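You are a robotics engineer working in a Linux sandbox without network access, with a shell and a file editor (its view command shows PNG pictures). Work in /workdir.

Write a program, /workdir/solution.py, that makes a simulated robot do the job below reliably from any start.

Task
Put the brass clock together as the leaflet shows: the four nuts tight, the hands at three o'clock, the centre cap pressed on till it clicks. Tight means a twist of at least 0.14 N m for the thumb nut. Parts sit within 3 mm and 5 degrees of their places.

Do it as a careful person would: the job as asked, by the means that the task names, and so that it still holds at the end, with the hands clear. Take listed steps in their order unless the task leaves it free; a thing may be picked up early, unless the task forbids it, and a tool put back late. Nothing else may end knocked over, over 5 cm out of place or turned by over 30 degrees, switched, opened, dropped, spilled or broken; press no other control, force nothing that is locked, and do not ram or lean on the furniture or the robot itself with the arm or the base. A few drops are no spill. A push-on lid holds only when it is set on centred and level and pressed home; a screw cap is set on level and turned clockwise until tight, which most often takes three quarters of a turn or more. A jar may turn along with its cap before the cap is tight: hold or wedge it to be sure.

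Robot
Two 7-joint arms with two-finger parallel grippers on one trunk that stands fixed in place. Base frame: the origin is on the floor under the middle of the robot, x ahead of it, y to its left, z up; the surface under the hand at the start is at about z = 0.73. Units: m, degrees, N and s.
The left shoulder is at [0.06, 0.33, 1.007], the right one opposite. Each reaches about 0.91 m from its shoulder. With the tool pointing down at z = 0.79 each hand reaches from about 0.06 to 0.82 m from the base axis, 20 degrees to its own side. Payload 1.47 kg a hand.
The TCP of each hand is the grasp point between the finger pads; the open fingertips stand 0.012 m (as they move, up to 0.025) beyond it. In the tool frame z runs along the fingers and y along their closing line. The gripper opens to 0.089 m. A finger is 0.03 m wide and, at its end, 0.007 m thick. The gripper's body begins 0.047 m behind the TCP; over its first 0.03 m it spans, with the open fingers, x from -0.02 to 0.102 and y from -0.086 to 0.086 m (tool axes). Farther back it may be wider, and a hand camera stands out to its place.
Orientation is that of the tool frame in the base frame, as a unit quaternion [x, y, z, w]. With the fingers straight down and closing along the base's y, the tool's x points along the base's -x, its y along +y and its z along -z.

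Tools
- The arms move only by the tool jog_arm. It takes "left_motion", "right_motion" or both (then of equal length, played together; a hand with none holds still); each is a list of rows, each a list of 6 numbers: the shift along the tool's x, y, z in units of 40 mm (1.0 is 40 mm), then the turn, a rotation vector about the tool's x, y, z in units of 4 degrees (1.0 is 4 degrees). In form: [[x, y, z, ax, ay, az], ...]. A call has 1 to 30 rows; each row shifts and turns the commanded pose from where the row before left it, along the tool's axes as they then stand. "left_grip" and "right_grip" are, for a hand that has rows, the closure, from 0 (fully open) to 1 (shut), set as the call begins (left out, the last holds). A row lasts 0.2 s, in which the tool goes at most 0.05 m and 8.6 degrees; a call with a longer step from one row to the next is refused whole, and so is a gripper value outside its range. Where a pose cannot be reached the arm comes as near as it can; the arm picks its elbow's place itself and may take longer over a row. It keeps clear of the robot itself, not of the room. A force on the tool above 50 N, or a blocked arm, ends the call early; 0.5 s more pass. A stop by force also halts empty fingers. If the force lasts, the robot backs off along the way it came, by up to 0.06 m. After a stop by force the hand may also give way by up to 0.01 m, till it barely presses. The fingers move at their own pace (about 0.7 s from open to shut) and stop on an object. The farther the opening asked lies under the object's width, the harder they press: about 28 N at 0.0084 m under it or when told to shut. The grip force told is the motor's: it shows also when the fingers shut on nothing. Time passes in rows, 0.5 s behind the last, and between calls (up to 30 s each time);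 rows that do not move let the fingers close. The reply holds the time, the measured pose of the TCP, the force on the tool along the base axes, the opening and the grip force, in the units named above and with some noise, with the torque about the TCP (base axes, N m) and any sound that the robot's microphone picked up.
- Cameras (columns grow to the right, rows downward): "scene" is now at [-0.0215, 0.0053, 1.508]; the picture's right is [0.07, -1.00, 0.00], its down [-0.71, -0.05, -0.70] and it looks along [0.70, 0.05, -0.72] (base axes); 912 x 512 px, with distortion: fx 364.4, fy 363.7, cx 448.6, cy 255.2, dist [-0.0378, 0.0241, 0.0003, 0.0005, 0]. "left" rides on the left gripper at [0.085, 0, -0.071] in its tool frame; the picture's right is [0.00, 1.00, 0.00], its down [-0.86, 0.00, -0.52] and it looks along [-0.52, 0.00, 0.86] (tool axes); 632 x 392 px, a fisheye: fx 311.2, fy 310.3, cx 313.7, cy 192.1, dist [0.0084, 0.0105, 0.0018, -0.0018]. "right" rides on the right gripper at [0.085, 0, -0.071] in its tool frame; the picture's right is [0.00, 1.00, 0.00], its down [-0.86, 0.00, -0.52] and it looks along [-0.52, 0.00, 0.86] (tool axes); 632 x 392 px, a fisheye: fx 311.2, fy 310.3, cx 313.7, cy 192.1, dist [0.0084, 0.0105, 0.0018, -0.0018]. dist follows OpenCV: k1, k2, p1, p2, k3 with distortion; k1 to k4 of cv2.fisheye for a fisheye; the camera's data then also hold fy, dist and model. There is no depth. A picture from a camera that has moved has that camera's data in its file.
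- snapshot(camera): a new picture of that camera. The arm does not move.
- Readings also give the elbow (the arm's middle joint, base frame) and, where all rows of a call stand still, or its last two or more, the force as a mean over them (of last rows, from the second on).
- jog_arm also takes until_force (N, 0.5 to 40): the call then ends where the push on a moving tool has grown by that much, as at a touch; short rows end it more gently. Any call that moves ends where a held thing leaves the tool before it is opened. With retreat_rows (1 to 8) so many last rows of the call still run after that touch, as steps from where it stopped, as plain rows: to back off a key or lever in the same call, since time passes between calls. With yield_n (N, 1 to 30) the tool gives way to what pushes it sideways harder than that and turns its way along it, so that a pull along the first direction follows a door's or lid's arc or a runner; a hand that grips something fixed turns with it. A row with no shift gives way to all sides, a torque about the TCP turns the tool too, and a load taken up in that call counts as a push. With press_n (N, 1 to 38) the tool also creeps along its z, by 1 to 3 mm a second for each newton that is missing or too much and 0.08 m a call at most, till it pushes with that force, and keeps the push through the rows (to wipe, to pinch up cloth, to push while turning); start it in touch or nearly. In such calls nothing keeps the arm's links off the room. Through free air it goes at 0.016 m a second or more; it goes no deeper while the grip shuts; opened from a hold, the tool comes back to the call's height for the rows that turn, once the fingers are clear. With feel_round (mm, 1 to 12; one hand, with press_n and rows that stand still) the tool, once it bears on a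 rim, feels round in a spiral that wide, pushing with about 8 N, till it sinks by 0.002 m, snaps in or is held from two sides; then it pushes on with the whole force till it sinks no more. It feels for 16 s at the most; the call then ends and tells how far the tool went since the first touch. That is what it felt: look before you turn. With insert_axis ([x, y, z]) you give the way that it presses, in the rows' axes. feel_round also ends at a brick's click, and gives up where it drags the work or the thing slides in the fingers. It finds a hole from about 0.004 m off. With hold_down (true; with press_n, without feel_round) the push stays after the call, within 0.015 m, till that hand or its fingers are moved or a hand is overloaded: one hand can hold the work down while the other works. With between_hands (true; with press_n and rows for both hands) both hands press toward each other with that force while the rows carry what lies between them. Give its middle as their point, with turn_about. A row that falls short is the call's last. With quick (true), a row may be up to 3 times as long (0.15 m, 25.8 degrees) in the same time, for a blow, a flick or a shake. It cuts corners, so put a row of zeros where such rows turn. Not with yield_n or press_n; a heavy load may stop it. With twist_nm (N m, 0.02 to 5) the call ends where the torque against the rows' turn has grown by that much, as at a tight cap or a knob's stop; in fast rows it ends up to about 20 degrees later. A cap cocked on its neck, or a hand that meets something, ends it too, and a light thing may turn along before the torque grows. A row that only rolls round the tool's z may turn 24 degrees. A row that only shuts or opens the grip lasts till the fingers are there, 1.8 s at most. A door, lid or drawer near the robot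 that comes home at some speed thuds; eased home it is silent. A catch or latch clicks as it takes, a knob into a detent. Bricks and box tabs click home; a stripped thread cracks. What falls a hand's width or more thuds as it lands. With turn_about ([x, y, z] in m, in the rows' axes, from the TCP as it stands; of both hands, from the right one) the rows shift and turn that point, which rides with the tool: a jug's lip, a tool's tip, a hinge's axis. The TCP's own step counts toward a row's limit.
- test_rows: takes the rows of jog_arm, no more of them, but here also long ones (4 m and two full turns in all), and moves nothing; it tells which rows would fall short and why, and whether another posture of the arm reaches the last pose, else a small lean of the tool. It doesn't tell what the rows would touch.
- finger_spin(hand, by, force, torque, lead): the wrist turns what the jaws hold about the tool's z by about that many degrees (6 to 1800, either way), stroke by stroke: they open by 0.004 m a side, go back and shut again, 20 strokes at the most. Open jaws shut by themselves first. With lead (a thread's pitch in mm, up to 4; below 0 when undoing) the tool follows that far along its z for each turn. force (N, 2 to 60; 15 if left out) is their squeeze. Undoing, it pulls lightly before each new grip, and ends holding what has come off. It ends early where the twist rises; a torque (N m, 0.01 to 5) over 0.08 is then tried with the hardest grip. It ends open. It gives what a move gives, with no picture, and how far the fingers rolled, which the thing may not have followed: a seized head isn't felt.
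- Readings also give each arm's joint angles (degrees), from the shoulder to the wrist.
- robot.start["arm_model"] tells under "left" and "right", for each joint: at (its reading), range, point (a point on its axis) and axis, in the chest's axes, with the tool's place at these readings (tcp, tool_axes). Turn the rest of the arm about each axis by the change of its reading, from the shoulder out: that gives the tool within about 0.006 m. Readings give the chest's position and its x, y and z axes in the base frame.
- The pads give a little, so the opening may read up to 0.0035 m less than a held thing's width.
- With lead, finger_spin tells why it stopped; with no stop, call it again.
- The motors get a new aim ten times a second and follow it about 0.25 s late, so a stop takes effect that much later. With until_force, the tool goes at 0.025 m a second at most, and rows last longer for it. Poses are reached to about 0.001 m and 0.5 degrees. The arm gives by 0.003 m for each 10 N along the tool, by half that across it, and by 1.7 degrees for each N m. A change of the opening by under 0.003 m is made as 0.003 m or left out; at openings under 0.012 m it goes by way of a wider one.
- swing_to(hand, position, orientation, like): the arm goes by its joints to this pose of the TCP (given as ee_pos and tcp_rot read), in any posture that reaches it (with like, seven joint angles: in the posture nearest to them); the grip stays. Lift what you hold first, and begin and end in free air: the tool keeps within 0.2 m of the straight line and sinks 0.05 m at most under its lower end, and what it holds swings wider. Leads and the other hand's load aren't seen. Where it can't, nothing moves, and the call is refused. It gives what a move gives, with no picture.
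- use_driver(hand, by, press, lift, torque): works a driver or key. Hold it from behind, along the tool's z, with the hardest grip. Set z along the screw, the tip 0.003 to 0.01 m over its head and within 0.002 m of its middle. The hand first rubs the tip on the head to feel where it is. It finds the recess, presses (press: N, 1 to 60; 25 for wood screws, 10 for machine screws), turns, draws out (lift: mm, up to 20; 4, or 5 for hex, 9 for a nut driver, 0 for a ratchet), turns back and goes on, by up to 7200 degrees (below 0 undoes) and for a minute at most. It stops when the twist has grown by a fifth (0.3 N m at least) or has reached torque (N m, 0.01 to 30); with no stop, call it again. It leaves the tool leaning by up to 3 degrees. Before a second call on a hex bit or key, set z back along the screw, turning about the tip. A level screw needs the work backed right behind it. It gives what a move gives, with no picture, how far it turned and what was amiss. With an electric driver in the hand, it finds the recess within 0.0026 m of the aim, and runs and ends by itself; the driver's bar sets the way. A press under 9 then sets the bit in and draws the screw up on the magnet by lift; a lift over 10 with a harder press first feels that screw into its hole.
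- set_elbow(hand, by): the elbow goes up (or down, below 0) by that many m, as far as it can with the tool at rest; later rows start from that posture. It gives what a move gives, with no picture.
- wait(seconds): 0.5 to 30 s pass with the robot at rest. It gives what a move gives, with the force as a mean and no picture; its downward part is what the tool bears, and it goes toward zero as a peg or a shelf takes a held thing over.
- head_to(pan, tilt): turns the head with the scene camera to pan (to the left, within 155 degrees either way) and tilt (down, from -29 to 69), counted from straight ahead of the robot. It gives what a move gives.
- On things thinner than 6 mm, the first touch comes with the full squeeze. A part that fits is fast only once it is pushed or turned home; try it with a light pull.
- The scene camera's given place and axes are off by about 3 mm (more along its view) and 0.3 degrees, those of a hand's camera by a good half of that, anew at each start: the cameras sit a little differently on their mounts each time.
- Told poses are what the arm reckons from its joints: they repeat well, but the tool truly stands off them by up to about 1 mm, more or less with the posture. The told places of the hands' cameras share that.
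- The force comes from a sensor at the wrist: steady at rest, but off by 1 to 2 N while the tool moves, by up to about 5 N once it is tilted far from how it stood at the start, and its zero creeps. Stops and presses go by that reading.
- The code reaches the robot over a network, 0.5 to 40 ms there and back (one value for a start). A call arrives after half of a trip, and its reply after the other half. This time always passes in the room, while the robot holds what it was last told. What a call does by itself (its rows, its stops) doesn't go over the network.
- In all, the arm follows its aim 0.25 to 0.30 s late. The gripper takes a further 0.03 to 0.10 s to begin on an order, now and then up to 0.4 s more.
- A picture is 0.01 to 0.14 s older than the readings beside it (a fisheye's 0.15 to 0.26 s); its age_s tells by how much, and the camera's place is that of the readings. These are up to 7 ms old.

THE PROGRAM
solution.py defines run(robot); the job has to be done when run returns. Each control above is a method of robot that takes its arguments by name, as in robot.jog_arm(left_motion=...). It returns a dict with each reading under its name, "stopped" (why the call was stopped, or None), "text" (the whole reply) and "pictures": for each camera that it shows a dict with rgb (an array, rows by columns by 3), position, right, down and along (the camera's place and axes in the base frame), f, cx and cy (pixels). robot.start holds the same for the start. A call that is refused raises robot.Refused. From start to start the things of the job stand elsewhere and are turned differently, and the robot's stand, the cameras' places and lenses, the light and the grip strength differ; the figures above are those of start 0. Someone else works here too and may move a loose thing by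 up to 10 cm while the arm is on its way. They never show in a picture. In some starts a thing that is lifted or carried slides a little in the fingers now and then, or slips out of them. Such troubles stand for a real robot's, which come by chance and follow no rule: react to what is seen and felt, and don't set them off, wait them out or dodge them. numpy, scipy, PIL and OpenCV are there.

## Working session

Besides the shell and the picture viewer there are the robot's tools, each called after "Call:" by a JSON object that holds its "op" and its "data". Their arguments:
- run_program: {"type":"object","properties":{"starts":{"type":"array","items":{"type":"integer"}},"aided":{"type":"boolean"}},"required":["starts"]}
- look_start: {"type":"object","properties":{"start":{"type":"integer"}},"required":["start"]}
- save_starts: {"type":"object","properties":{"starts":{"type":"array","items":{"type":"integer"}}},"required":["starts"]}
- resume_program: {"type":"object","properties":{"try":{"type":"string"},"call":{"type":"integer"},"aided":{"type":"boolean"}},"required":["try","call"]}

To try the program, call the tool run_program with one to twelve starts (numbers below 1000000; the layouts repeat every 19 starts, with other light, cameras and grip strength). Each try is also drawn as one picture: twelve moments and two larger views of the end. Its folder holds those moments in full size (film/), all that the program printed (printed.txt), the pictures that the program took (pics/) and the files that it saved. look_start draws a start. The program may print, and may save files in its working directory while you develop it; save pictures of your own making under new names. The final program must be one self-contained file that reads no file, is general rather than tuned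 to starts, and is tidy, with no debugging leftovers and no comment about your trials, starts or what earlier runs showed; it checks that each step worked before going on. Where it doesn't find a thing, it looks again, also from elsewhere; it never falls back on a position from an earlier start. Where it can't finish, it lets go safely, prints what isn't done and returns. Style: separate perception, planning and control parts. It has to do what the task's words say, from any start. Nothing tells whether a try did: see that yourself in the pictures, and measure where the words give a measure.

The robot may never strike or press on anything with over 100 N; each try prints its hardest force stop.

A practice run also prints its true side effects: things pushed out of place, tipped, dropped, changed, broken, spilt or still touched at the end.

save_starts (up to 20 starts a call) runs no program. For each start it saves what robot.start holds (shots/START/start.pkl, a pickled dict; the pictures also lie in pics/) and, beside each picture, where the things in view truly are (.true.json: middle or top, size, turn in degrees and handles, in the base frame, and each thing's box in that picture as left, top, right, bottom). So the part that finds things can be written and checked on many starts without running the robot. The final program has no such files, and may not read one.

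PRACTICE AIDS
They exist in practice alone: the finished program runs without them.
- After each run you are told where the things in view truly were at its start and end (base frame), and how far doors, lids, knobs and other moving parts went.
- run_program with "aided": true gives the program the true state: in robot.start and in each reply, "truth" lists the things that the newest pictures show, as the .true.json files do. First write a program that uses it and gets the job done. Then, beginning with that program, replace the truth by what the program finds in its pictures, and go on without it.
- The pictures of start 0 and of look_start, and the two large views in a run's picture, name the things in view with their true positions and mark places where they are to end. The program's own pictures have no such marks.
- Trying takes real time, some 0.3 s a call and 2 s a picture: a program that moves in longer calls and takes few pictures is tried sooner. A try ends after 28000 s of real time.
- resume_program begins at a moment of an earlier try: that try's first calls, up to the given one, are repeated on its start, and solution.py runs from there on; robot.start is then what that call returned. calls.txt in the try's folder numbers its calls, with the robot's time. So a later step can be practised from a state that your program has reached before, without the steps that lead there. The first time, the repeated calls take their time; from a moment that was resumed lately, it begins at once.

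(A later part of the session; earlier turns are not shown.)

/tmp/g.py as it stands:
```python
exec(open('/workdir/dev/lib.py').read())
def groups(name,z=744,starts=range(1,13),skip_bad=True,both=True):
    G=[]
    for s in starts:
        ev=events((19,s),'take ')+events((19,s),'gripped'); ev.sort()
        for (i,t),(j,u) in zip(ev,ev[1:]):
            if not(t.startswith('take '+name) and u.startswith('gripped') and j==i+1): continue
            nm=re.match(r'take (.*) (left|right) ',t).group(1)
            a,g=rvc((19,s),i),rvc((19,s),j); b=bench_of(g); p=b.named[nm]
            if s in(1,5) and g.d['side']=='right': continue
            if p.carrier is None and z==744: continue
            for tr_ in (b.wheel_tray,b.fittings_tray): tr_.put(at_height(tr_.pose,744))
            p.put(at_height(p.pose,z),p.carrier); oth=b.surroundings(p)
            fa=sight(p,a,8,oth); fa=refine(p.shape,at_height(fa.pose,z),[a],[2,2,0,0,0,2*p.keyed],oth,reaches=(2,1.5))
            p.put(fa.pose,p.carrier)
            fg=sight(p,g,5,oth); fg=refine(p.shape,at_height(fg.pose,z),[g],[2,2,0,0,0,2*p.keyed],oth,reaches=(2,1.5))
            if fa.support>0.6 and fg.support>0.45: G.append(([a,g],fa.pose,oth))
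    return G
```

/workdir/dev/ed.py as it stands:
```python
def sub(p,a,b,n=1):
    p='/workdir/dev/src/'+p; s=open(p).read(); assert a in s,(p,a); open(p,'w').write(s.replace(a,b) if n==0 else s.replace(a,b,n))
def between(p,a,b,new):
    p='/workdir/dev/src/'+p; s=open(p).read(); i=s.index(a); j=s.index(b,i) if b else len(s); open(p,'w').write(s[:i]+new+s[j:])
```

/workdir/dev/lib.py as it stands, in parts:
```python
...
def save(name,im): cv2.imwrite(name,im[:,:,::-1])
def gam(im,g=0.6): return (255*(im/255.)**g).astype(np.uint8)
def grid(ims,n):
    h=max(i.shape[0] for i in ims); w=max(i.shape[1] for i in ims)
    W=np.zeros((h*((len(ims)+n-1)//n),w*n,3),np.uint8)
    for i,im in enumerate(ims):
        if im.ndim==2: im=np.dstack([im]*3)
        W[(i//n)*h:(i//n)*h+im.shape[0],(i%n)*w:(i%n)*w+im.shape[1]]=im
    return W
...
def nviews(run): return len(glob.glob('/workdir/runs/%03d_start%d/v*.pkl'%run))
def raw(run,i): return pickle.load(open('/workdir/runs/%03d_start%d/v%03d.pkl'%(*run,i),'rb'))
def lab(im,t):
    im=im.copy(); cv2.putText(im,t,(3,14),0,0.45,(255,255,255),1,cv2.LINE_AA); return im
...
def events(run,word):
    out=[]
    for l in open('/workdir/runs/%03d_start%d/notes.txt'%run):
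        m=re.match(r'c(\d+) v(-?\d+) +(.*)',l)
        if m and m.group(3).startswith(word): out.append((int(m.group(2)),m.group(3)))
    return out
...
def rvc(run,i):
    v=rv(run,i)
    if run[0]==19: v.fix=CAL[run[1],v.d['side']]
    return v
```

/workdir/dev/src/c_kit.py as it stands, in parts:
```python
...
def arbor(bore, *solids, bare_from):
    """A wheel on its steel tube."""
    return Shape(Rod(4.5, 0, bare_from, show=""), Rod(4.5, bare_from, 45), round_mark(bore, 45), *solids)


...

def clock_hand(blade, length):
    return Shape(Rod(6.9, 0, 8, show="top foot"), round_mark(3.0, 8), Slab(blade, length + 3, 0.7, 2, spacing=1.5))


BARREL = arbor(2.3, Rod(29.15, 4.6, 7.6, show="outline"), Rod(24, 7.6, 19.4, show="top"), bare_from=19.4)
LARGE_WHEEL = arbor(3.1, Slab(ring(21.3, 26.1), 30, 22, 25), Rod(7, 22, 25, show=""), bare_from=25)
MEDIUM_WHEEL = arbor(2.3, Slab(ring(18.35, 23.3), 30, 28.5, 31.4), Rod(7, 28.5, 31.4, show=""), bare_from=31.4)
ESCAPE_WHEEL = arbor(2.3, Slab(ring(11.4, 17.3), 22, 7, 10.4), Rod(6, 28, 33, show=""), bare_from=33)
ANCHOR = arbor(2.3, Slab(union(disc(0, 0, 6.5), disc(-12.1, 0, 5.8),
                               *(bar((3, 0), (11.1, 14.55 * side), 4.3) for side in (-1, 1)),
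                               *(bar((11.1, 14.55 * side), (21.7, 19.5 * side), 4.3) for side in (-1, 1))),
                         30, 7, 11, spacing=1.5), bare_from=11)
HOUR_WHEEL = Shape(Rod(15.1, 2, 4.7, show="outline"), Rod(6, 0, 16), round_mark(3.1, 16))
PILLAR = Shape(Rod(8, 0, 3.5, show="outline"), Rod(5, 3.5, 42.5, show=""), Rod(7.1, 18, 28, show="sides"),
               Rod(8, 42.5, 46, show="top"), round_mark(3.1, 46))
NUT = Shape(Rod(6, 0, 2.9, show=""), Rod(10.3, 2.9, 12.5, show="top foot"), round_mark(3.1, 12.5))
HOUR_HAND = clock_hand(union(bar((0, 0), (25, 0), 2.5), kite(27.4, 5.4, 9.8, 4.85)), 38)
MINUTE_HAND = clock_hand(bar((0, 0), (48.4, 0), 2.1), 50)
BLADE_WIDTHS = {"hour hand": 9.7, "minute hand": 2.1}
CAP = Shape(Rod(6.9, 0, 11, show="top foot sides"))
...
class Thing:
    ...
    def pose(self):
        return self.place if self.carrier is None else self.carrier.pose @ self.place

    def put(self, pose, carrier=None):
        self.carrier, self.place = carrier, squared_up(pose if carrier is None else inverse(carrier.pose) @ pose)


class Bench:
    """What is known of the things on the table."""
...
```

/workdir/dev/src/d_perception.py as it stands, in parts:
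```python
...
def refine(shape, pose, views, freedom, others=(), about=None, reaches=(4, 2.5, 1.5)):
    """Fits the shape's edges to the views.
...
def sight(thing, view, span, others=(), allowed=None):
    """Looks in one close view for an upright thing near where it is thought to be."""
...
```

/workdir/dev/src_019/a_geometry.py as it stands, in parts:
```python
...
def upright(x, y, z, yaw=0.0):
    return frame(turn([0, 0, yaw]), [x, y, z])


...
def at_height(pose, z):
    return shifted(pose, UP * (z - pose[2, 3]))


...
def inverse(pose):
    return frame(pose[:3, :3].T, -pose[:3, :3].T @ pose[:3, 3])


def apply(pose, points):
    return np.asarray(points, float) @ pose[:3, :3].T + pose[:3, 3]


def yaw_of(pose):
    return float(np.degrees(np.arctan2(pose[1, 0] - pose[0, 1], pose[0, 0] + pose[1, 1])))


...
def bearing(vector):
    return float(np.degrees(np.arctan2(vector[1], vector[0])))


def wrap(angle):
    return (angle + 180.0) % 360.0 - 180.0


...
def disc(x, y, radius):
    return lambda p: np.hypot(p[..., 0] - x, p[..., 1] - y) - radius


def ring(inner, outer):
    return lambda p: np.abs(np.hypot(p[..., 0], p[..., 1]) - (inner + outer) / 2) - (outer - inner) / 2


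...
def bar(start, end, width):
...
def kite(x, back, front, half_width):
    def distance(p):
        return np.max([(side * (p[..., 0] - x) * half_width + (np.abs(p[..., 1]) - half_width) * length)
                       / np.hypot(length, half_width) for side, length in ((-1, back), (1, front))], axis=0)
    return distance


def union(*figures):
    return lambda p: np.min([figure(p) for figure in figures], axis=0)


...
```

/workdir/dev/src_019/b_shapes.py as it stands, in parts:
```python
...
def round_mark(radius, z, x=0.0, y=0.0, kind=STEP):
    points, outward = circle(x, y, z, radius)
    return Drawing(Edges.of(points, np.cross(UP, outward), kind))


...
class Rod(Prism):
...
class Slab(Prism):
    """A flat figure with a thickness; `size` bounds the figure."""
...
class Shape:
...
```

View /workdir/pics/a.png

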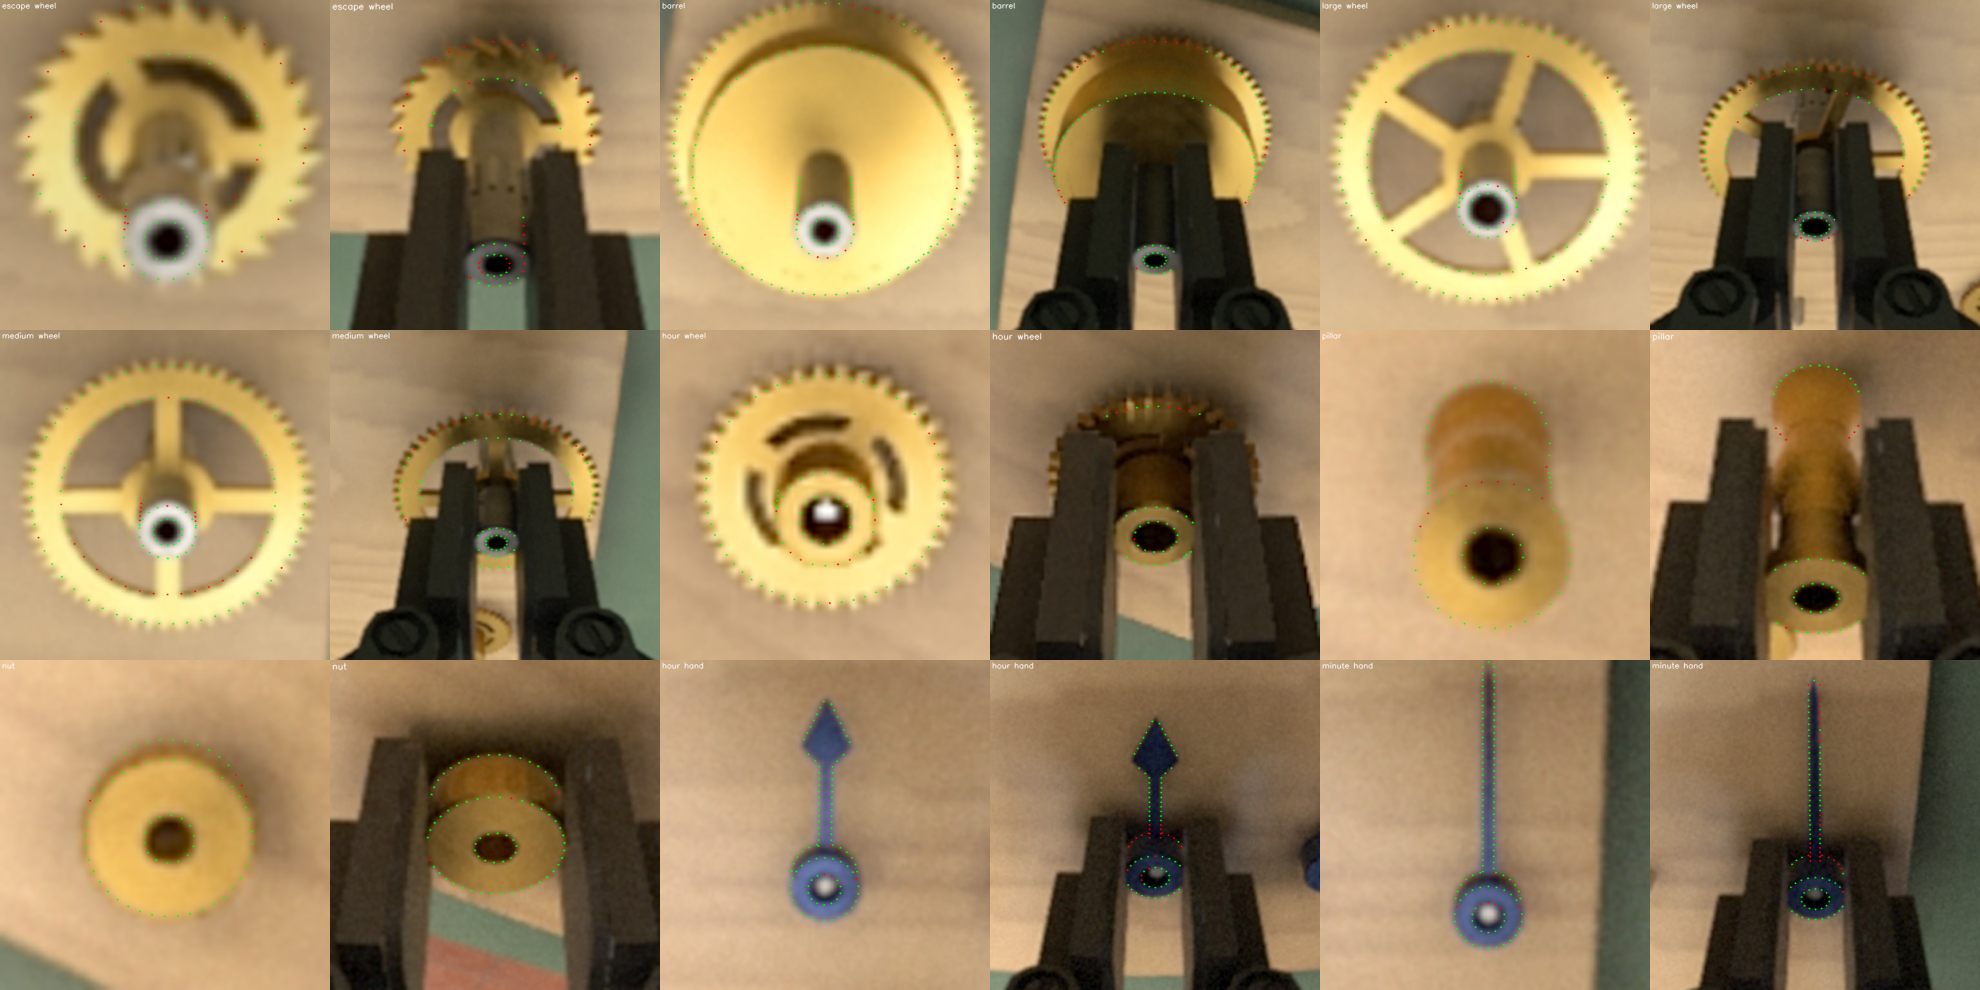

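```bash
cd /workdir; cat > /tmp/t.py <<'E'
exec(open('/workdir/dev/lib.py').read())
seen={}
for i in range(0,nviews((19,9)),1):
    for t in raw((19,9),i)['truth'] or []:
        seen.setdefault(t['name'],[]).append((i,t))
for n,l in seen.items(): print(n,{k:v for k,v in l[0][1].items() if k not in('name','box')},'| last',l[-1][1]['centre'])
E
python /tmp/t.py | cut -c1-260
```

```text
clock back plate {'centre': [0.701, 0.041, 0.783], 'size': [0.14, 0.165, 0.106], 'yaw': -94.0, 'tilt': 0, 'foot_top_z': [0.73, 0.836]} | last [0.617, 0.02, 0.783]
spring barrel {'centre': [0.667, 0.406, 0.767], 'size': [0.059, 0.059, 0.045], 'yaw': -83.0, 'tilt': 0, 'foot_top_z': [0.744, 0.789]} | last [0.579, 0.036, 0.769]
escape wheel {'centre': [0.587, 0.305, 0.767], 'size': [0.034, 0.034, 0.045], 'yaw': -83.0, 'tilt': 0, 'foot_top_z': [0.744, 0.789]} | last [0.643, 0.011, 0.769]
clock anchor {'centre': [0.575, 0.391, 0.767], 'size': [0.042, 0.043, 0.045], 'yaw': -83.0, 'tilt': 0, 'foot_top_z': [0.744, 0.789]} | last [0.651, 0.04, 0.769]
large clock wheel {'centre': [0.679, 0.312, 0.767], 'size': [0.053, 0.053, 0.045], 'yaw': -83.0, 'tilt': 0, 'foot_top_z': [0.744, 0.789]} | last [0.61, 0.02, 0.769]
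medium clock wheel {'centre': [0.69, 0.228, 0.767], 'size': [0.047, 0.047, 0.045], 'yaw': -83.0, 'tilt': 0, 'foot_top_z': [0.744, 0.789]} | last [0.624, -0.01, 0.769]
hour wheel {'centre': [0.597, 0.226, 0.752], 'size': [0.031, 0.031, 0.016], 'yaw': -83.0, 'tilt': 0, 'foot_top_z': [0.744, 0.76]} | last [0.61, 0.02, 0.803]
clock pillar {'centre': [0.656, -0.098, 0.767], 'size': [0.016, 0.016, 0.046], 'yaw': -87.0, 'tilt': 0, 'foot_top_z': [0.744, 0.79]} | last [0.549, -0.041, 0.769]
hour hand {'centre': [0.646, -0.283, 0.748], 'size': [0.014, 0.044, 0.008], 'yaw': -87.0, 'tilt': 0, 'foot_top_z': [0.744, 0.752]} | last [0.611, 0.004, 0.815]
minute hand {'centre': [0.654, -0.323, 0.748], 'size': [0.014, 0.057, 0.008], 'yaw': -87.0, 'tilt': 0, 'foot_top_z': [0.744, 0.752]} | last [0.631, 0.02, 0.823]
clock front plate {'centre': [0.819, -0.139, 0.752], 'size': [0.138, 0.161, 0.008], 'yaw': -86.0, 'tilt': 0, 'foot_top_z': [0.748, 0.756]} | last [0.617, 0.019, 0.796]
clock dial {'centre': [0.772, -0.312, 0.739], 'size': [0.108, 0.108, 0.018], 'yaw': -97.0, 'tilt': 0, 'foot_top_z': [0.73, 0.749]} | last [0.61, 0.019, 0.8]
thumb nut {'centre': [0.598, -0.101, 0.75], 'size': [0.022, 0.022, 0.013], 'yaw': -87.0, 'tilt': 0, 'foot_top_z': [0.744, 0.757]} | last [0.67, 0.079, 0.801]
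```

```bash
cd /workdir; cat > /tmp/e.py <<'E'
exec(open('/workdir/dev/ed.py').read())
sub('c_kit.py','''    return Shape(Rod(4.5, 0, bare_from, show=""), Rod(4.5, bare_from, 45), round_mark(bore, 45), *solids)''',
'''    return Shape(Rod(4.55, 0, bare_from, show=""), Rod(4.55, bare_from, 44.9), round_mark(bore, 44.9), *solids)''')
between('c_kit.py','def clock_hand','BLADE_WIDTHS','''def clock_hand(blade, length):
    return Shape(Rod(6.65, 0, 7.5, show="top"), round_mark(3.2, 7.5), Slab(blade, length + 3, 0.4, 1.8, spacing=1.5))


BARREL = arbor(2.3, Rod(29.3, 3.8, 6.5, show="outline"), Rod(24.25, 6.5, 18.8, show="top"), bare_from=18.8)
LARGE_WHEEL = arbor(3.1, Slab(ring(21.5, 26.4), 30, 23, 24.8), Rod(7, 22, 25, show=""), bare_from=25)
MEDIUM_WHEEL = arbor(2.3, Slab(ring(18.55, 23.4), 30, 28.8, 31), Rod(7, 28.5, 31.4, show=""), bare_from=31.4)
ESCAPE_WHEEL = arbor(2.3, Slab(ring(11.8, 17.15), 22, 8.8, 12), Rod(6, 28, 33, show=""), bare_from=33)
ANCHOR = arbor(2.3, Slab(union(disc(0, 0, 6.2), disc(-12, 0, 5.75),
                               *(bar((3.2, 0), (11, 14.45 * side), 4.3) for side in (-1, 1)),
                               *(bar((11, 14.45 * side), (21.6, 19.4 * side), 4.3) for side in (-1, 1))),
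                         30, 9.2, 12.2, spacing=1.5), bare_from=12.2)
HOUR_WHEEL = Shape(Rod(15.3, 3.7, 5.4, show="outline"), Rod(6.05, 0, 15.7), round_mark(3.15, 15.7))
PILLAR = Shape(Rod(7.85, 0, 4, show="outline"), Rod(5, 4, 42.5, show=""), Rod(7.1, 18, 28, show="sides"),
               Rod(8, 42.5, 45.9, show="top"), round_mark(3.1, 45.9))
NUT = Shape(Rod(6, 0, 3, show=""), Rod(10.25, 3, 12.7, show="top foot"), round_mark(3.1, 12.7))
HOUR_HAND = clock_hand(union(bar((0, 0), (25, 0), 2.5), kite(27.2, 5, 9.8, 4.8)), 38)
MINUTE_HAND = clock_hand(bar((0, 0), (48.4, 0), 2.1), 50)
''')
E
python /tmp/e.py; cat > /tmp/t.py <<'E'
exec(open('/tmp/g.py').read())
print('name n dx dy dyaw cy zfree(grip) zfree(over) sa sg')
for n in ('anchor','escape','barrel','large','medium','pillar','nut','hour wheel','hour hand','minute hand'):
    R=[]
    for (a,g),P,oth in groups(n):
        p=[t for t in Bench().parts if t.name.startswith(n)][0]; p.put(P)
        fg=sight(p,g,5,oth); fg=refine(p.shape,at_height(fg.pose,744),[g],[2,2,0,0,0,2*p.keyed],oth,reaches=(2,1.5))
        fz=refine(p.shape,fg.pose,[g],[2,2,3,0,0,2*p.keyed],oth,reaches=(2,1.5)); fa=refine(p.shape,P,[a],[2,2,3,0,0,2*p.keyed],oth,reaches=(2,1.5))
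        H=upright(*g.tool[:3,3],bearing(g.tool[:3,0])); d=H[:3,:3].T@(fg.pose-P)[:3,3]; c=apply(inverse(g.tool),apply(fg.pose,[0,0,p.grip.height]))
        R.append([d[0],d[1],wrap(yaw_of(fg.pose)-yaw_of(P)),c[1],fz.pose[2,3]-744,fa.pose[2,3]-744,fa.support,fg.support])
    R=np.array(R); print('%-12s'%n,len(R),np.median(R,0),'sd',R.std(0))
E
python /tmp/t.py
```

```text
name n dx dy dyaw cy zfree(grip) zfree(over) sa sg
anchor       10 [-0.03 -0.09  0.22 -0.08  0.19  0.2   0.91  0.94] sd [0.25 0.31 0.27 0.2  0.31 0.54 0.03 0.03]
escape       9 [ 0.02  0.14 -0.   -0.04  0.13 -1.02  0.73  0.71] sd [0.47 0.45 0.   0.23 0.6  0.65 0.02 0.04]
barrel       9 [ 0.05  0.25  0.    0.01 -0.13  0.32  0.89  0.83] sd [0.31 0.42 0.   0.19 0.14 1.   0.03 0.05]
large        9 [ 0.27 -0.12  0.   -0.02 -0.28  0.33  0.93  0.74] sd [0.27 0.36 0.   0.21 0.3  0.32 0.03 0.05]
medium       9 [ 0.3  -0.01  0.   -0.01 -0.1  -0.21  0.83  0.84] sd [0.21 0.4  0.   0.21 0.14 0.29 0.03 0.03]
pillar       30 [ 0.22  0.02 -0.   -0.15  0.18 -0.66  0.97  0.85] sd [0.24 0.39 0.   0.15 0.24 0.72 0.03 0.05]
nut          25 [ 0.1   0.16 -0.   -0.11 -0.05 -0.73  0.91  0.96] sd [0.23 0.46 0.   0.11 0.27 0.91 0.04 0.04]
hour wheel   7 [ 0.2   0.09  0.   -0.12 -0.18 -0.43  0.92  0.82] sd [0.35 0.53 0.   0.17 0.35 0.45 0.02 0.07]
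hour hand    6 [ 0.15  0.16 -0.09 -0.16 -0.38  0.01  0.93  0.87] sd [0.14 0.36 0.6  0.11 0.16 0.43 0.01 0.03]
minute hand  6 [ 0.24  0.17 -0.08 -0.21 -1.42  0.13  0.95  0.8 ] sd [0.14 0.3  0.4  0.07 0.27 0.36 0.01 0.04]
```

```bash
cd /workdir; grep -n -E "thread|spin|SETBACK" runs/019_start1/notes.txt | cut -c1-330 | sed -n 1,60p | grep -v "not where" | awk 'NR>8' | head -40
```

```text
306:c810 v96 SETBACK no arm can carry the nut 1
307:c812 v96 SETBACK no arm can carry the nut 1
320:c850 v100   thread None True [-0.12 0.54 -0.20] [-0.20 0.40 0.20]
322:c851 v100   spin False [1.82 -1.74 35.50] [0.10 0.40 0.00] ['fingers rolled: 0.0', 'strokes: 0', 'stopped: the grip shut on nothing']
323:c852 v100   spin False [1.82 -1.74 35.50] [0.10 0.40 0.00] ['fingers rolled: 0.0', 'strokes: 0', 'stopped: the jaws are shut, and hold nothing']
324:c853 v100   spin False [1.82 -1.74 35.50] [0.20 0.40 0.10] ['fingers rolled: 0.0', 'strokes: 0', 'stopped: the jaws are shut, and hold nothing']
327:c858 v101 SETBACK nut 2 does not come tight
329:c869 v102   spin False [1.25 -2.18 31.10] [0.00 0.70 -0.10] ['fingers rolled: 222.0', 'strokes: 9', 'stopped: the arm has no room for the strokes']
330:c870 v102   spin False [1.25 -2.18 31.20] [-0.10 0.80 -0.10] ['fingers rolled: 2.0', 'strokes: 5', 'stopped: the arm has no room for the strokes']
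331:c871 v102   spin False [1.25 -2.18 31.20] [0.00 0.60 0.00] ['fingers rolled: 2.0', 'strokes: 5', 'stopped: the arm has no room for the strokes']
332:c874 v102 SETBACK the right arm fell short of its target
333:c878 v102 SETBACK the right arm fell short of its target
334:c882 v102 SETBACK the right arm fell short of its target
335:c888 v102 SETBACK row 1 steps farther than a row can; nothing moved
347:c927 v106   thread None True [-0.70 -0.45 -4.20] [-0.40 0.40 -0.20]
349:c928 v106   spin False [0.73 -2.23 30.80] [0.00 0.10 -0.10] ['head pan, tilt: [6.3, 47.1]', 'fingers rolled: 1080.0', 'strokes: 7']
350:c929 v106   spin True [0.83 -1.83 28.00] [0.00 0.20 0.00] ['fingers rolled: 860.0', 'strokes: 7', 'stopped: the twist at the wrist rose to the torque asked for']
364:c965 v111   thread None True [-0.25 -0.49 -0.80] [-2.80 -0.40 -0.90]
366:c966 v111   spin False [2.35 -3.17 34.60] [-0.30 0.20 -0.20] ['head pan, tilt: [6.3, 47.1]', 'fingers rolled: 1080.0', 'strokes: 7']
367:c967 v111   spin False [2.65 -2.87 33.30] [-0.10 0.30 -0.10] ['head pan, tilt: [6.3, 47.1]', 'fingers rolled: 1080.0', 'strokes: 7']
368:c968 v111   spin True [1.95 -3.37 33.50] [-0.30 0.00 0.00] ['fingers rolled: 34.0', 'strokes: 3', 'stopped: the twist at the wrist rose to the torque asked for']
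```

```bash
cd /workdir; for s in 4 7; do echo == $s; awk '/take dial/{f=1} f{print} /done dial|GAVE UP dial/{if(f) exit}' runs/019_start$s/notes.txt | cut -c1-170 | head -36; done
```

```text
== 4
c515 v79 take dial right yaw 30 lean 18 (846.46 -305.51 729.41 yaw 0.43) s0.98 n370 [-3.41 -0.16 0.03]
c523 v80   gripped w 20.8 off [0.50 -0.30 -0.80] F [0.30 0.60 2.90] (846.76 -305.79 729.45 yaw 0.28) s0.50 n271 moved [0.30 -0.28 0.07]
c523 v80   in hand [-3.55 43.93 22.02] plan [-3.06 43.20 21.34]
c528 v81   hold 0.18 unmoved 0.14 ref 0.50 258 [-0.34 0.04 1.04] [-0.26 -1.32 0.12]
c528 v81   clock (618.43 3.27 746.16 yaw 1.77) s0.82 n504 [0.13 -0.14 0.16]
c532 v82   hold 0.23 unmoved 0.20 ref 0.50 260 [-0.34 0.28 0.64] [-0.21 0.96 0.19]
c532 v82   clock (618.61 3.31 745.96 yaw 1.77) s0.74 n399 [0.19 0.04 -0.04]
c536 v82   insert [0.00 0.00 0.00] from [1.63 -0.57 10.31] to [1.33 -0.87 10.41] True F [-1.40 -0.60 1.10]
c538 v82   insert [0.05 0.25 -0.00] from [-0.07 0.43 12.91] to [0.23 0.73 10.51] True F [-0.20 -0.10 0.50]
c540 v82   insert [-0.81 -0.22 0.02] from [-1.17 -0.57 13.41] to [-0.47 -0.37 10.31] True F [-0.10 0.10 0.40]
c542 v82   insert [0.19 0.11 -0.04] from [0.43 -0.37 13.11] to [0.13 -0.07 10.51] True F [0.00 -0.10 0.00]
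c544 v82   insert [-0.81 -0.22 0.02] from [-1.27 -0.27 13.31] to [-0.57 0.03 10.51] True F [0.10 0.00 0.30]
c546 v82   insert [-0.77 -0.47 0.05] from [-1.57 -0.77 13.21] to [-1.27 -0.37 10.41] True F [0.20 0.20 0.20]
c548 v82   insert [0.44 -0.02 -0.11] from [-0.07 -0.67 13.11] to [-0.27 -0.07 10.61] True F [0.00 0.20 0.40]
c550 v82   insert [0.64 -0.08 -0.08] from [0.53 -0.27 13.11] to [-0.07 0.03 10.51] True F [-0.60 -0.20 0.10]
c552 v82   insert [-0.68 -0.70 0.01] from [-0.97 -1.07 13.21] to [-0.37 -0.77 10.61] True F [0.10 -0.20 0.30]
c554 v82   insert [0.64 -0.08 -0.08] from [0.53 -0.97 13.01] to [0.33 -0.67 10.51] True F [0.10 -0.10 0.20]
c556 v82   insert [0.63 0.13 0.02] from [0.33 0.43 13.31] to [0.33 0.73 10.31] True F [0.10 -0.20 0.00]
c558 v82   insert [0.64 -0.08 -0.08] from [0.23 -0.47 13.11] to [0.43 -0.07 10.51] True F [-0.10 -0.20 0.10]
c560 v82   insert [-1.08 0.23 -0.07] from [-1.17 -0.17 13.31] to [-1.07 0.03 10.61] True F [0.20 -0.10 0.30]
c562 v82   insert [-0.60 -0.67 -0.35] from [-0.27 -0.87 13.51] to [0.03 -0.87 10.51] True F [0.20 -0.10 0.30]
c564 v82   insert [-0.77 -0.47 0.05] from [-1.27 -0.77 13.31] to [-0.87 -0.47 10.51] True F [0.40 0.00 0.20]
c566 v82   insert [-0.45 0.59 0.03] from [-1.17 0.43 13.21] to [-0.77 0.83 10.51] True F [0.10 -0.30 0.50]
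c567 v82 SETBACK the dial does not go on
c569 v82 LOST dial (618.99 3.10 804.01 yaw 1.68)
c586 v86 find dial (994.00 176.00 730.00 yaw 0.00) s0.00 n0 was (618.99 3.10 730.00 yaw 1.68)
c586 v86 SETBACK no arm can carry the dial
c588 v86 SETBACK no arm can carry the dial
c590 v86 SETBACK no arm can carry the dial
c592 v86 SETBACK no arm can carry the dial
c592 v86 GAVE UP dial
== 7
c549 v83 take dial right yaw 33 lean 12 (813.81 -263.26 730.20 yaw 2.93) s0.96 n370 [-1.99 -0.91 -0.63]
c557 v84   gripped w 17.5 off [2.52 -0.16 -3.86] F [0.00 0.50 3.10] (807.00 -267.49 730.65 yaw -10.03) s0.44 n264 moved [-6.81 -4.24 -0.18]
c557 v84   in hand [-10.46 43.22 24.18] plan [-0.00 43.20 21.84]
c562 v85   hold 0.47 unmoved 0.37 ref 0.44 264 [-0.07 0.40 0.74] [-0.41 -2.28 0.05]
c562 v85   clock (607.33 19.18 746.00 yaw -2.89) s0.79 n524 [-0.30 -0.07 -0.00]
c566 v86   hold 0.50 unmoved 0.39 ref 0.44 263 [-0.10 0.37 0.75] [-0.45 -2.02 0.03]
c566 v86   clock (607.33 19.26 745.90 yaw -2.95) s0.71 n336 [0.00 0.08 -0.10]
c570 v86   insert [0.00 0.00 0.00] from [0.20 0.12 7.05] to [0.20 0.92 3.05] True F [0.40 0.60 -0.70]
c572 v86   insert [-0.14 0.00 -0.04] from [0.60 -0.28 6.45] to [0.50 0.42 3.85] True F [0.70 0.50 -0.60]
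c574 v86   insert [-0.16 -0.16 -0.05] from [-0.10 -0.28 6.85] to [0.10 0.12 4.25] True F [0.80 -0.50 -0.10]
c576 v86   insert [-0.41 -0.21 0.05] from [-0.20 -0.08 7.15] to [0.20 0.62 3.95] True F [1.20 0.50 -0.50]
c578 v86   insert [-0.41 -0.21 0.05] from [0.20 0.12 7.65] to [0.20 -0.08 4.15] True F [0.60 -0.60 -0.10]
c580 v86   insert [-0.41 -0.21 0.05] from [-0.10 -0.38 6.95] to [0.10 0.62 3.95] True F [0.80 0.70 -0.80]
c582 v86   insert [1.24 0.47 -0.18] from [1.60 1.12 6.95] to [1.40 1.52 2.75] True F [0.40 0.00 -1.00]
c584 v86   insert [1.24 0.47 -0.18] from [1.50 0.92 6.35] to [1.30 1.52 2.85] True F [0.60 -0.10 -1.00]
c586 v86   insert [1.24 0.47 -0.18] from [1.50 0.02 6.65] to [1.40 0.92 3.75] True F [0.10 0.00 -0.60]
c588 v86   insert [1.23 0.30 -0.00] from [2.00 0.12 7.55] to [2.40 0.62 4.35] True F [0.60 -0.50 -0.40]
c590 v86   insert [1.23 0.30 -0.00] from [2.00 0.32 7.25] to [2.20 0.42 4.35] True F [0.80 -0.20 -0.40]
c592 v86   insert [1.23 0.30 -0.00] from [1.10 0.32 7.15] to [1.10 1.12 3.15] True F [0.60 -0.30 -0.30]
c594 v86   insert [1.23 0.30 -0.00] from [1.20 0.22 6.25] to [1.70 -0.08 4.45] True F [0.60 -0.30 -0.40]
c596 v86   insert [1.23 0.30 -0.00] from [1.50 -0.48 7.35] to [1.20 1.02 3.35] True F [0.20 0.00 -0.30]
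c598 v86   insert [1.23 0.30 -0.00] from [1.30 0.02 6.55] to [1.10 0.92 3.35] True F [0.50 0.30 -0.60]
c600 v86   insert [1.23 0.30 -0.00] from [2.00 0.02 6.45] to [1.80 0.42 4.25] True F [0.70 -0.40 -0.60]
c601 v86 SETBACK the dial does not go on
c603 v86 LOST dial (608.83 19.58 797.55 yaw -2.96)
c620 v90 find dial (958.61 0.65 730.05 yaw -133.51) s0.56 n25 was (608.83 19.58 730.00 yaw -2.96)
c620 v90 SETBACK no arm can carry the dial
c622 v90 SETBACK no arm can carry the dial
c624 v90 SETBACK no arm can carry the dial
c626 v90 SETBACK no arm can carry the dial
c626 v90 GAVE UP dial
```

```bash
cd /workdir; grep -h -A2 "take dial" runs/019_start*/notes.txt | cut -c1-170 | grep -v "in hand"; grep -h -A4 "take dial" runs/019_start*/notes.txt | grep hold | cut -c1-120; cat > /tmp/t.py <<'E'
exec(open('/workdir/dev/lib.py').read())
ims=[]
for s,i in ((4,79),(7,83),(9,events((19,9),'take dial')[0][0])):
    for j in (i,i+1,i+2): 
        v=rvc((19,s),j); ims.append(lab(gam(v.rgb,0.8),'%d/%d'%(s,j)))
save('/workdir/pics/a.png',grid(ims,3))
E
python /tmp/t.py
```

```text
c975 v113 take dial right yaw 34 lean 12 (813.97 -296.95 730.27 yaw 3.53) s0.98 n370 [-3.13 -0.51 -0.07]
c983 v114   gripped w 21.6 off [0.79 -0.55 1.04] F [-0.10 0.20 0.20] (812.46 -295.02 730.47 yaw 4.07) s0.82 n283 moved [-1.51 1.94 0.13]
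--
c570 v80 take dial right yaw 43 lean 0 (762.13 -296.64 730.43 yaw 13.08) s0.97 n370 [-3.12 0.28 -0.59]
c578 v81   gripped w 21.6 off [0.62 -0.26 -0.48] F [0.00 -0.10 -0.20] (762.94 -295.90 730.86 yaw 13.70) s0.84 n298 moved [0.81 0.74 -0.16]
--
c672 v95 take dial right yaw 46 lean 0 (766.05 -311.24 729.78 yaw 15.50) s0.97 n370 [-2.25 -1.31 -0.25]
c680 v96   gripped w 21.6 off [-0.30 0.12 0.42] F [-0.10 0.70 0.70] (765.68 -311.69 730.21 yaw 14.34) s0.87 n298 moved [-0.37 -0.46 0.18]
--
c566 v93 take dial right yaw 5 lean 24 (858.65 -295.12 729.78 yaw 5.43) s0.95 n370 [-2.82 -1.51 -0.15]
c574 v94   gripped w 20.9 off [0.06 -0.09 -0.18] F [-0.80 -0.80 0.40] (859.00 -295.50 730.22 yaw 5.44) s0.83 n265 moved [0.35 -0.38 0.29]
--
c515 v79 take dial right yaw 30 lean 18 (846.46 -305.51 729.41 yaw 0.43) s0.98 n370 [-3.41 -0.16 0.03]
c523 v80   gripped w 20.8 off [0.50 -0.30 -0.80] F [0.30 0.60 2.90] (846.76 -305.79 729.45 yaw 0.28) s0.50 n271 moved [0.30 -0.28 0.07]
--
c905 v164 take dial right yaw 33 lean 12 (830.89 -303.72 728.68 yaw -11.68) s0.98 n358 [-3.59 0.26 -1.00]
c913 v165   gripped w 20.8 off [0.43 -0.27 0.13] F [0.10 0.00 0.00] (831.00 -300.36 728.96 yaw -9.64) s0.62 n259 moved [0.11 3.35 -0.71]
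--
c549 v83 take dial right yaw 33 lean 12 (813.81 -263.26 730.20 yaw 2.93) s0.96 n370 [-1.99 -0.91 -0.63]
c557 v84   gripped w 17.5 off [2.52 -0.16 -3.86] F [0.00 0.50 3.10] (807.00 -267.49 730.65 yaw -10.03) s0.44 n264 moved [-6.81 -4.24 -0.18]
--
c1120 v219 take dial right yaw 34 lean 0 (763.45 -301.80 730.42 yaw -11.07) s0.95 n362 [-1.20 -0.51 -0.63]
c1128 v220   gripped w 19.9 off [0.52 0.14 -0.20] F [0.20 -0.60 0.40] (763.32 -300.83 731.00 yaw -10.88) s0.90 n250 moved [-0.12 0.97 -0.05]
--
c595 v85 take dial right yaw 53 lean 0 (771.84 -312.84 730.27 yaw -7.13) s0.94 n370 [-3.32 -0.25 -0.54]
c603 v86   gripped w 21.8 off [0.02 0.09 0.12] F [0.10 -0.60 -0.20] (771.70 -312.99 730.79 yaw -7.75) s0.86 n296 moved [-0.15 -0.15 -0.03]
c988 v115   hold 0.87 unmoved 0.80 ref 0.82 285 [-0.21 -0.19 -0.11] [-0.12 0.51 -0.23]
c583 v82   hold 0.85 unmoved 0.84 ref 0.84 298 [-0.24 0.15 0.41] [-0.10 0.10 -0.01]
c685 v97   hold 0.83 unmoved 0.85 ref 0.87 298 [-0.27 0.01 0.15] [-0.23 0.23 -0.19]
c579 v95   hold 0.84 unmoved 0.79 ref 0.83 265 [0.02 0.00 -0.01] [-0.15 -0.54 0.12]
c528 v81   hold 0.18 unmoved 0.14 ref 0.50 258 [-0.34 0.04 1.04] [-0.26 -1.32 0.12]
c918 v166   hold 0.89 unmoved 0.58 ref 0.62 287 [-0.39 0.12 0.91] [0.09 0.47 0.16]
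c562 v85   hold 0.47 unmoved 0.37 ref 0.44 264 [-0.07 0.40 0.74] [-0.41 -2.28 0.05]
c1133 v221   hold 0.91 unmoved 0.89 ref 0.90 288 [-0.25 0.02 0.40] [-0.27 0.23 -0.14]
c608 v87   hold 0.89 unmoved 0.85 ref 0.86 297 [-0.33 0.04 0.57] [-0.34 0.14 -0.15]
```

View /workdir/pics/a.png

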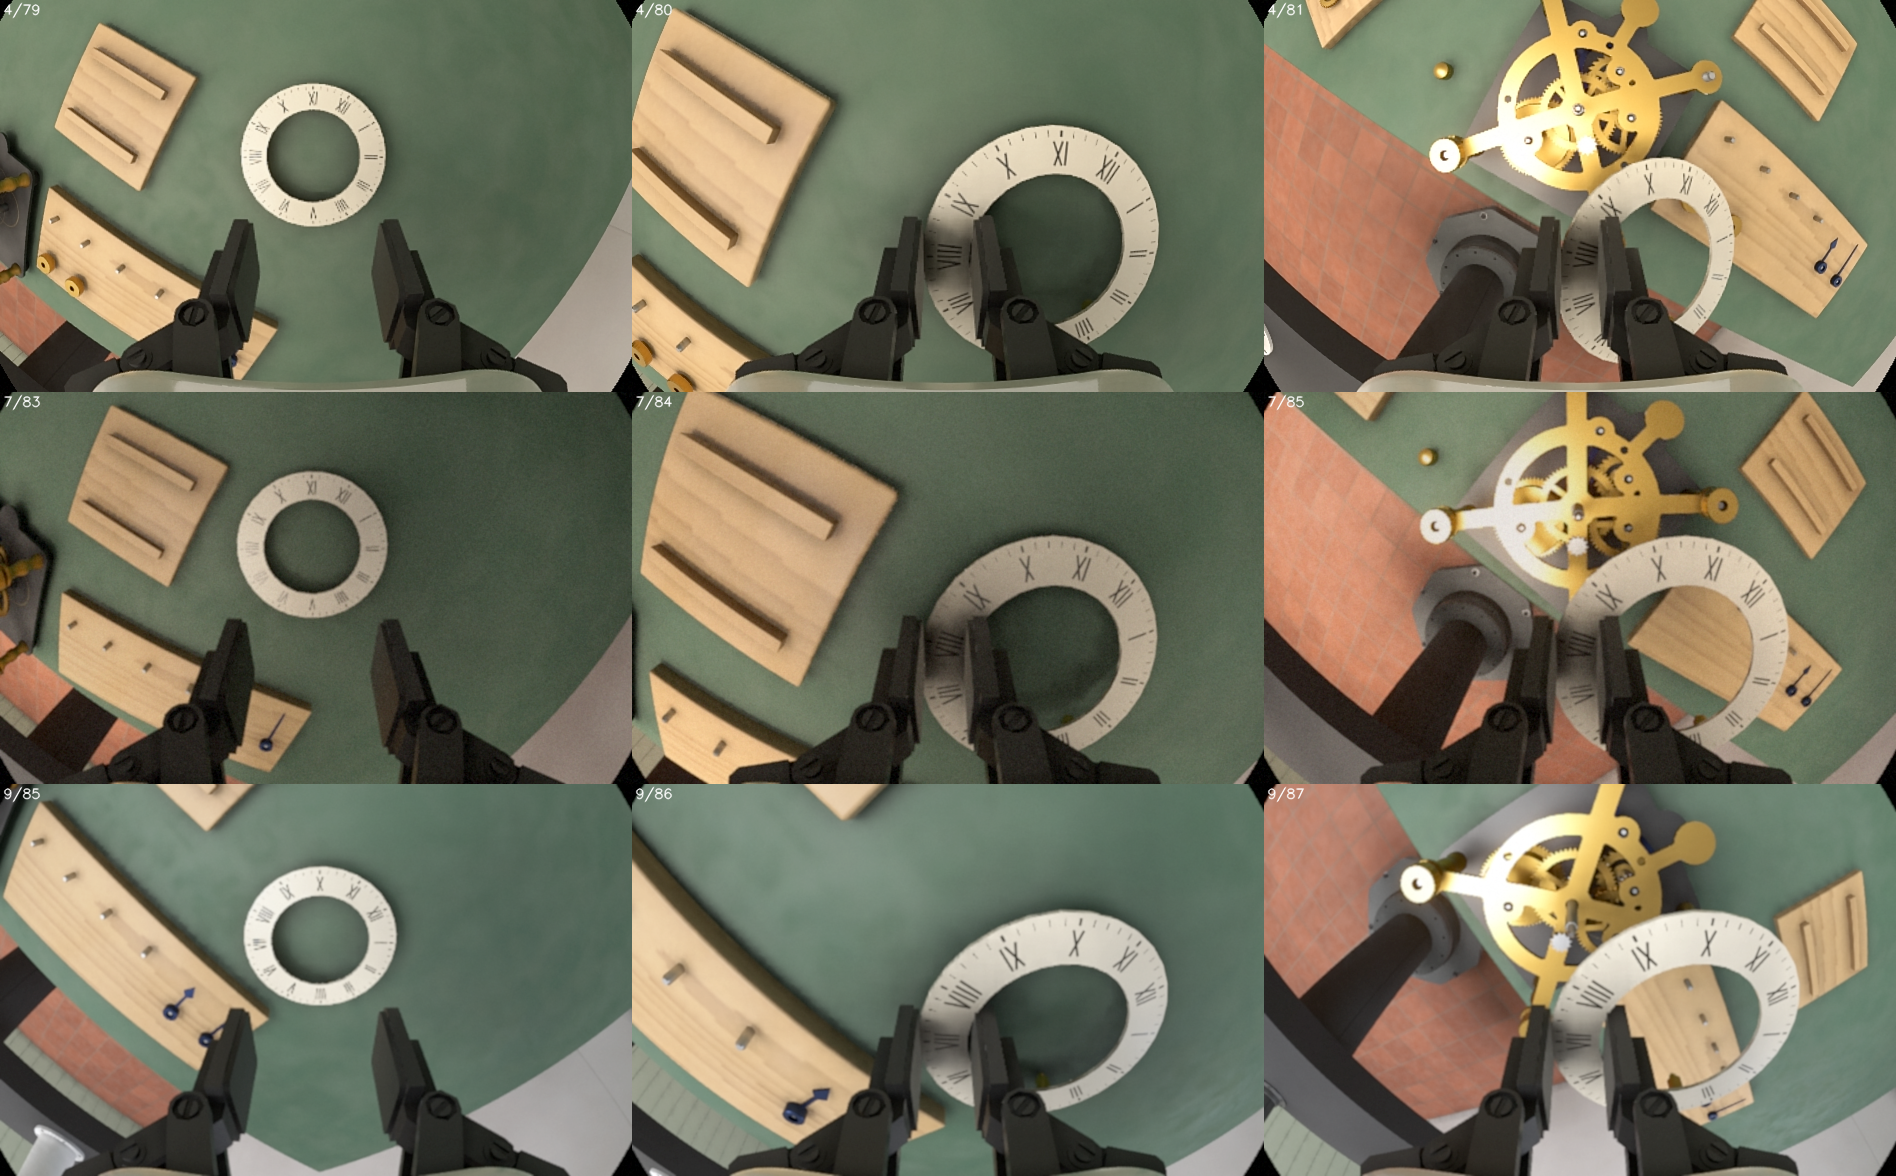

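```bash
cd /workdir; show(){ awk -v a=$2 -v b=$3 '/^[0-9]+ /{n=$1} n>=a&&n<=b' runs/019_start$1/log.txt | python -c "
import sys,re
for l in sys.stdin:
    if l[0]!=' ': print(l.strip()[:120]); continue
    print('    ',' | '.join(p.strip() for p in l.split('|') if not p.strip().startswith('$4') and 'joint' not in p and 'rot' not in p)[:330])
"; }; show 7 553 558 left; echo; show 4 519 525 left
```

```text
553 jog_arm {'right_motion': 2}
     time_s: 1371.6 | right_ee_pos: [0.7868, -0.2293, 0.7791] | right_force: [0.5, -0.4, -0.6] | right_wrist_torque: [0.07, 0.06, 0.01] | right_grip_width: 0.0287 | right_gripper_force: 0.0
554 jog_arm {'until_force': 3.0, 'right_motion': 7}
     time_s: 1373.6 | right_ee_pos: [0.7865, -0.2293, 0.7693] | right_force: [0.8, -0.4, -0.8] | right_wrist_torque: [0.07, 0.08, 0.02] | right_grip_width: 0.0287 | right_gripper_force: 0.1
555 jog_arm {'right_motion': 1, 'right_grip': 1.0}
     time_s: 1374.5 | right_ee_pos: [0.7879, -0.2283, 0.7732] | right_force: [-1.9, 0.2, 4.5] | right_mean force: [-0.11, -0.08, 1.71] | right_wrist_torque: [0.03, 0.05, 0.04] | right_grip_width: 0.0175 | right_gripper_force: 23.8
556 wait {'seconds': 0.5}
     time_s: 1375.6 | right_ee_pos: [0.788, -0.2284, 0.7732] | right_force: [0.0, 0.5, 3.1] | right_mean force: [-0.7, 0.43, 3.53] | right_wrist_torque: [0.09, 0.06, 0.02] | right_grip_width: 0.0175 | right_gripper_force: 23.5
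557 snapshot {'camera': 'right'}
     taken
558 jog_arm {'right_motion': 7}
     time_s: 1377.8 | right_ee_pos: [0.7864, -0.23, 0.7989] | right_force: [0.5, -0.6, -0.8] | right_wrist_torque: [0.1, 0.05, 0.01] | right_grip_width: 0.0175 | right_gripper_force: 23.8

519 jog_arm {'right_motion': 2}
     time_s: 1047.3 | right_ee_pos: [0.8214, -0.2705, 0.7796] | right_force: [-0.1, 0.4, 0.4] | right_wrist_torque: [-0.07, 0.0, -0.02] | right_grip_width: 0.0284 | right_gripper_force: 0.0
520 jog_arm {'until_force': 3.0, 'right_motion': 7}
     time_s: 1049.2 | right_ee_pos: [0.8208, -0.2702, 0.7666] | right_force: [0.1, -0.4, 0.0] | right_wrist_torque: [0.04, -0.01, 0.02] | right_grip_width: 0.0284 | right_gripper_force: 0.1
521 jog_arm {'right_motion': 1, 'right_grip': 1.0}
     time_s: 1050.2 | right_ee_pos: [0.8213, -0.2699, 0.7682] | right_force: [0.1, 0.4, 2.2] | right_mean force: [-0.2, 0.04, 1.16] | right_wrist_torque: [0.02, -0.04, 0.04] | right_grip_width: 0.0208 | right_gripper_force: 28.4
522 wait {'seconds': 0.5}
     time_s: 1051.2 | right_ee_pos: [0.8213, -0.2699, 0.7682] | right_force: [0.3, 0.6, 2.9] | right_mean force: [0.15, 0.59, 2.76] | right_wrist_torque: [0.0, -0.06, 0.06] | right_grip_width: 0.0208 | right_gripper_force: 27.7
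523 snapshot {'camera': 'right'}
     taken
524 jog_arm {'right_motion': 7}
     time_s: 1053.4 | right_ee_pos: [0.8212, -0.2702, 0.7973] | right_force: [-0.1, 0.0, 0.6] | right_wrist_torque: [0.0, -0.02, 0.01] | right_grip_width: 0.0168 | right_gripper_force: 28.6
525 jog_arm {'right_motion': 8}
     time_s: 1055.6 | right_ee_pos: [0.8209, -0.27, 0.8899] | right_force: [0.0, -0.2, -0.4] | right_wrist_torque: [0.04, -0.01, 0.01] | right_grip_width: 0.0168 | right_gripper_force: 27.7
```

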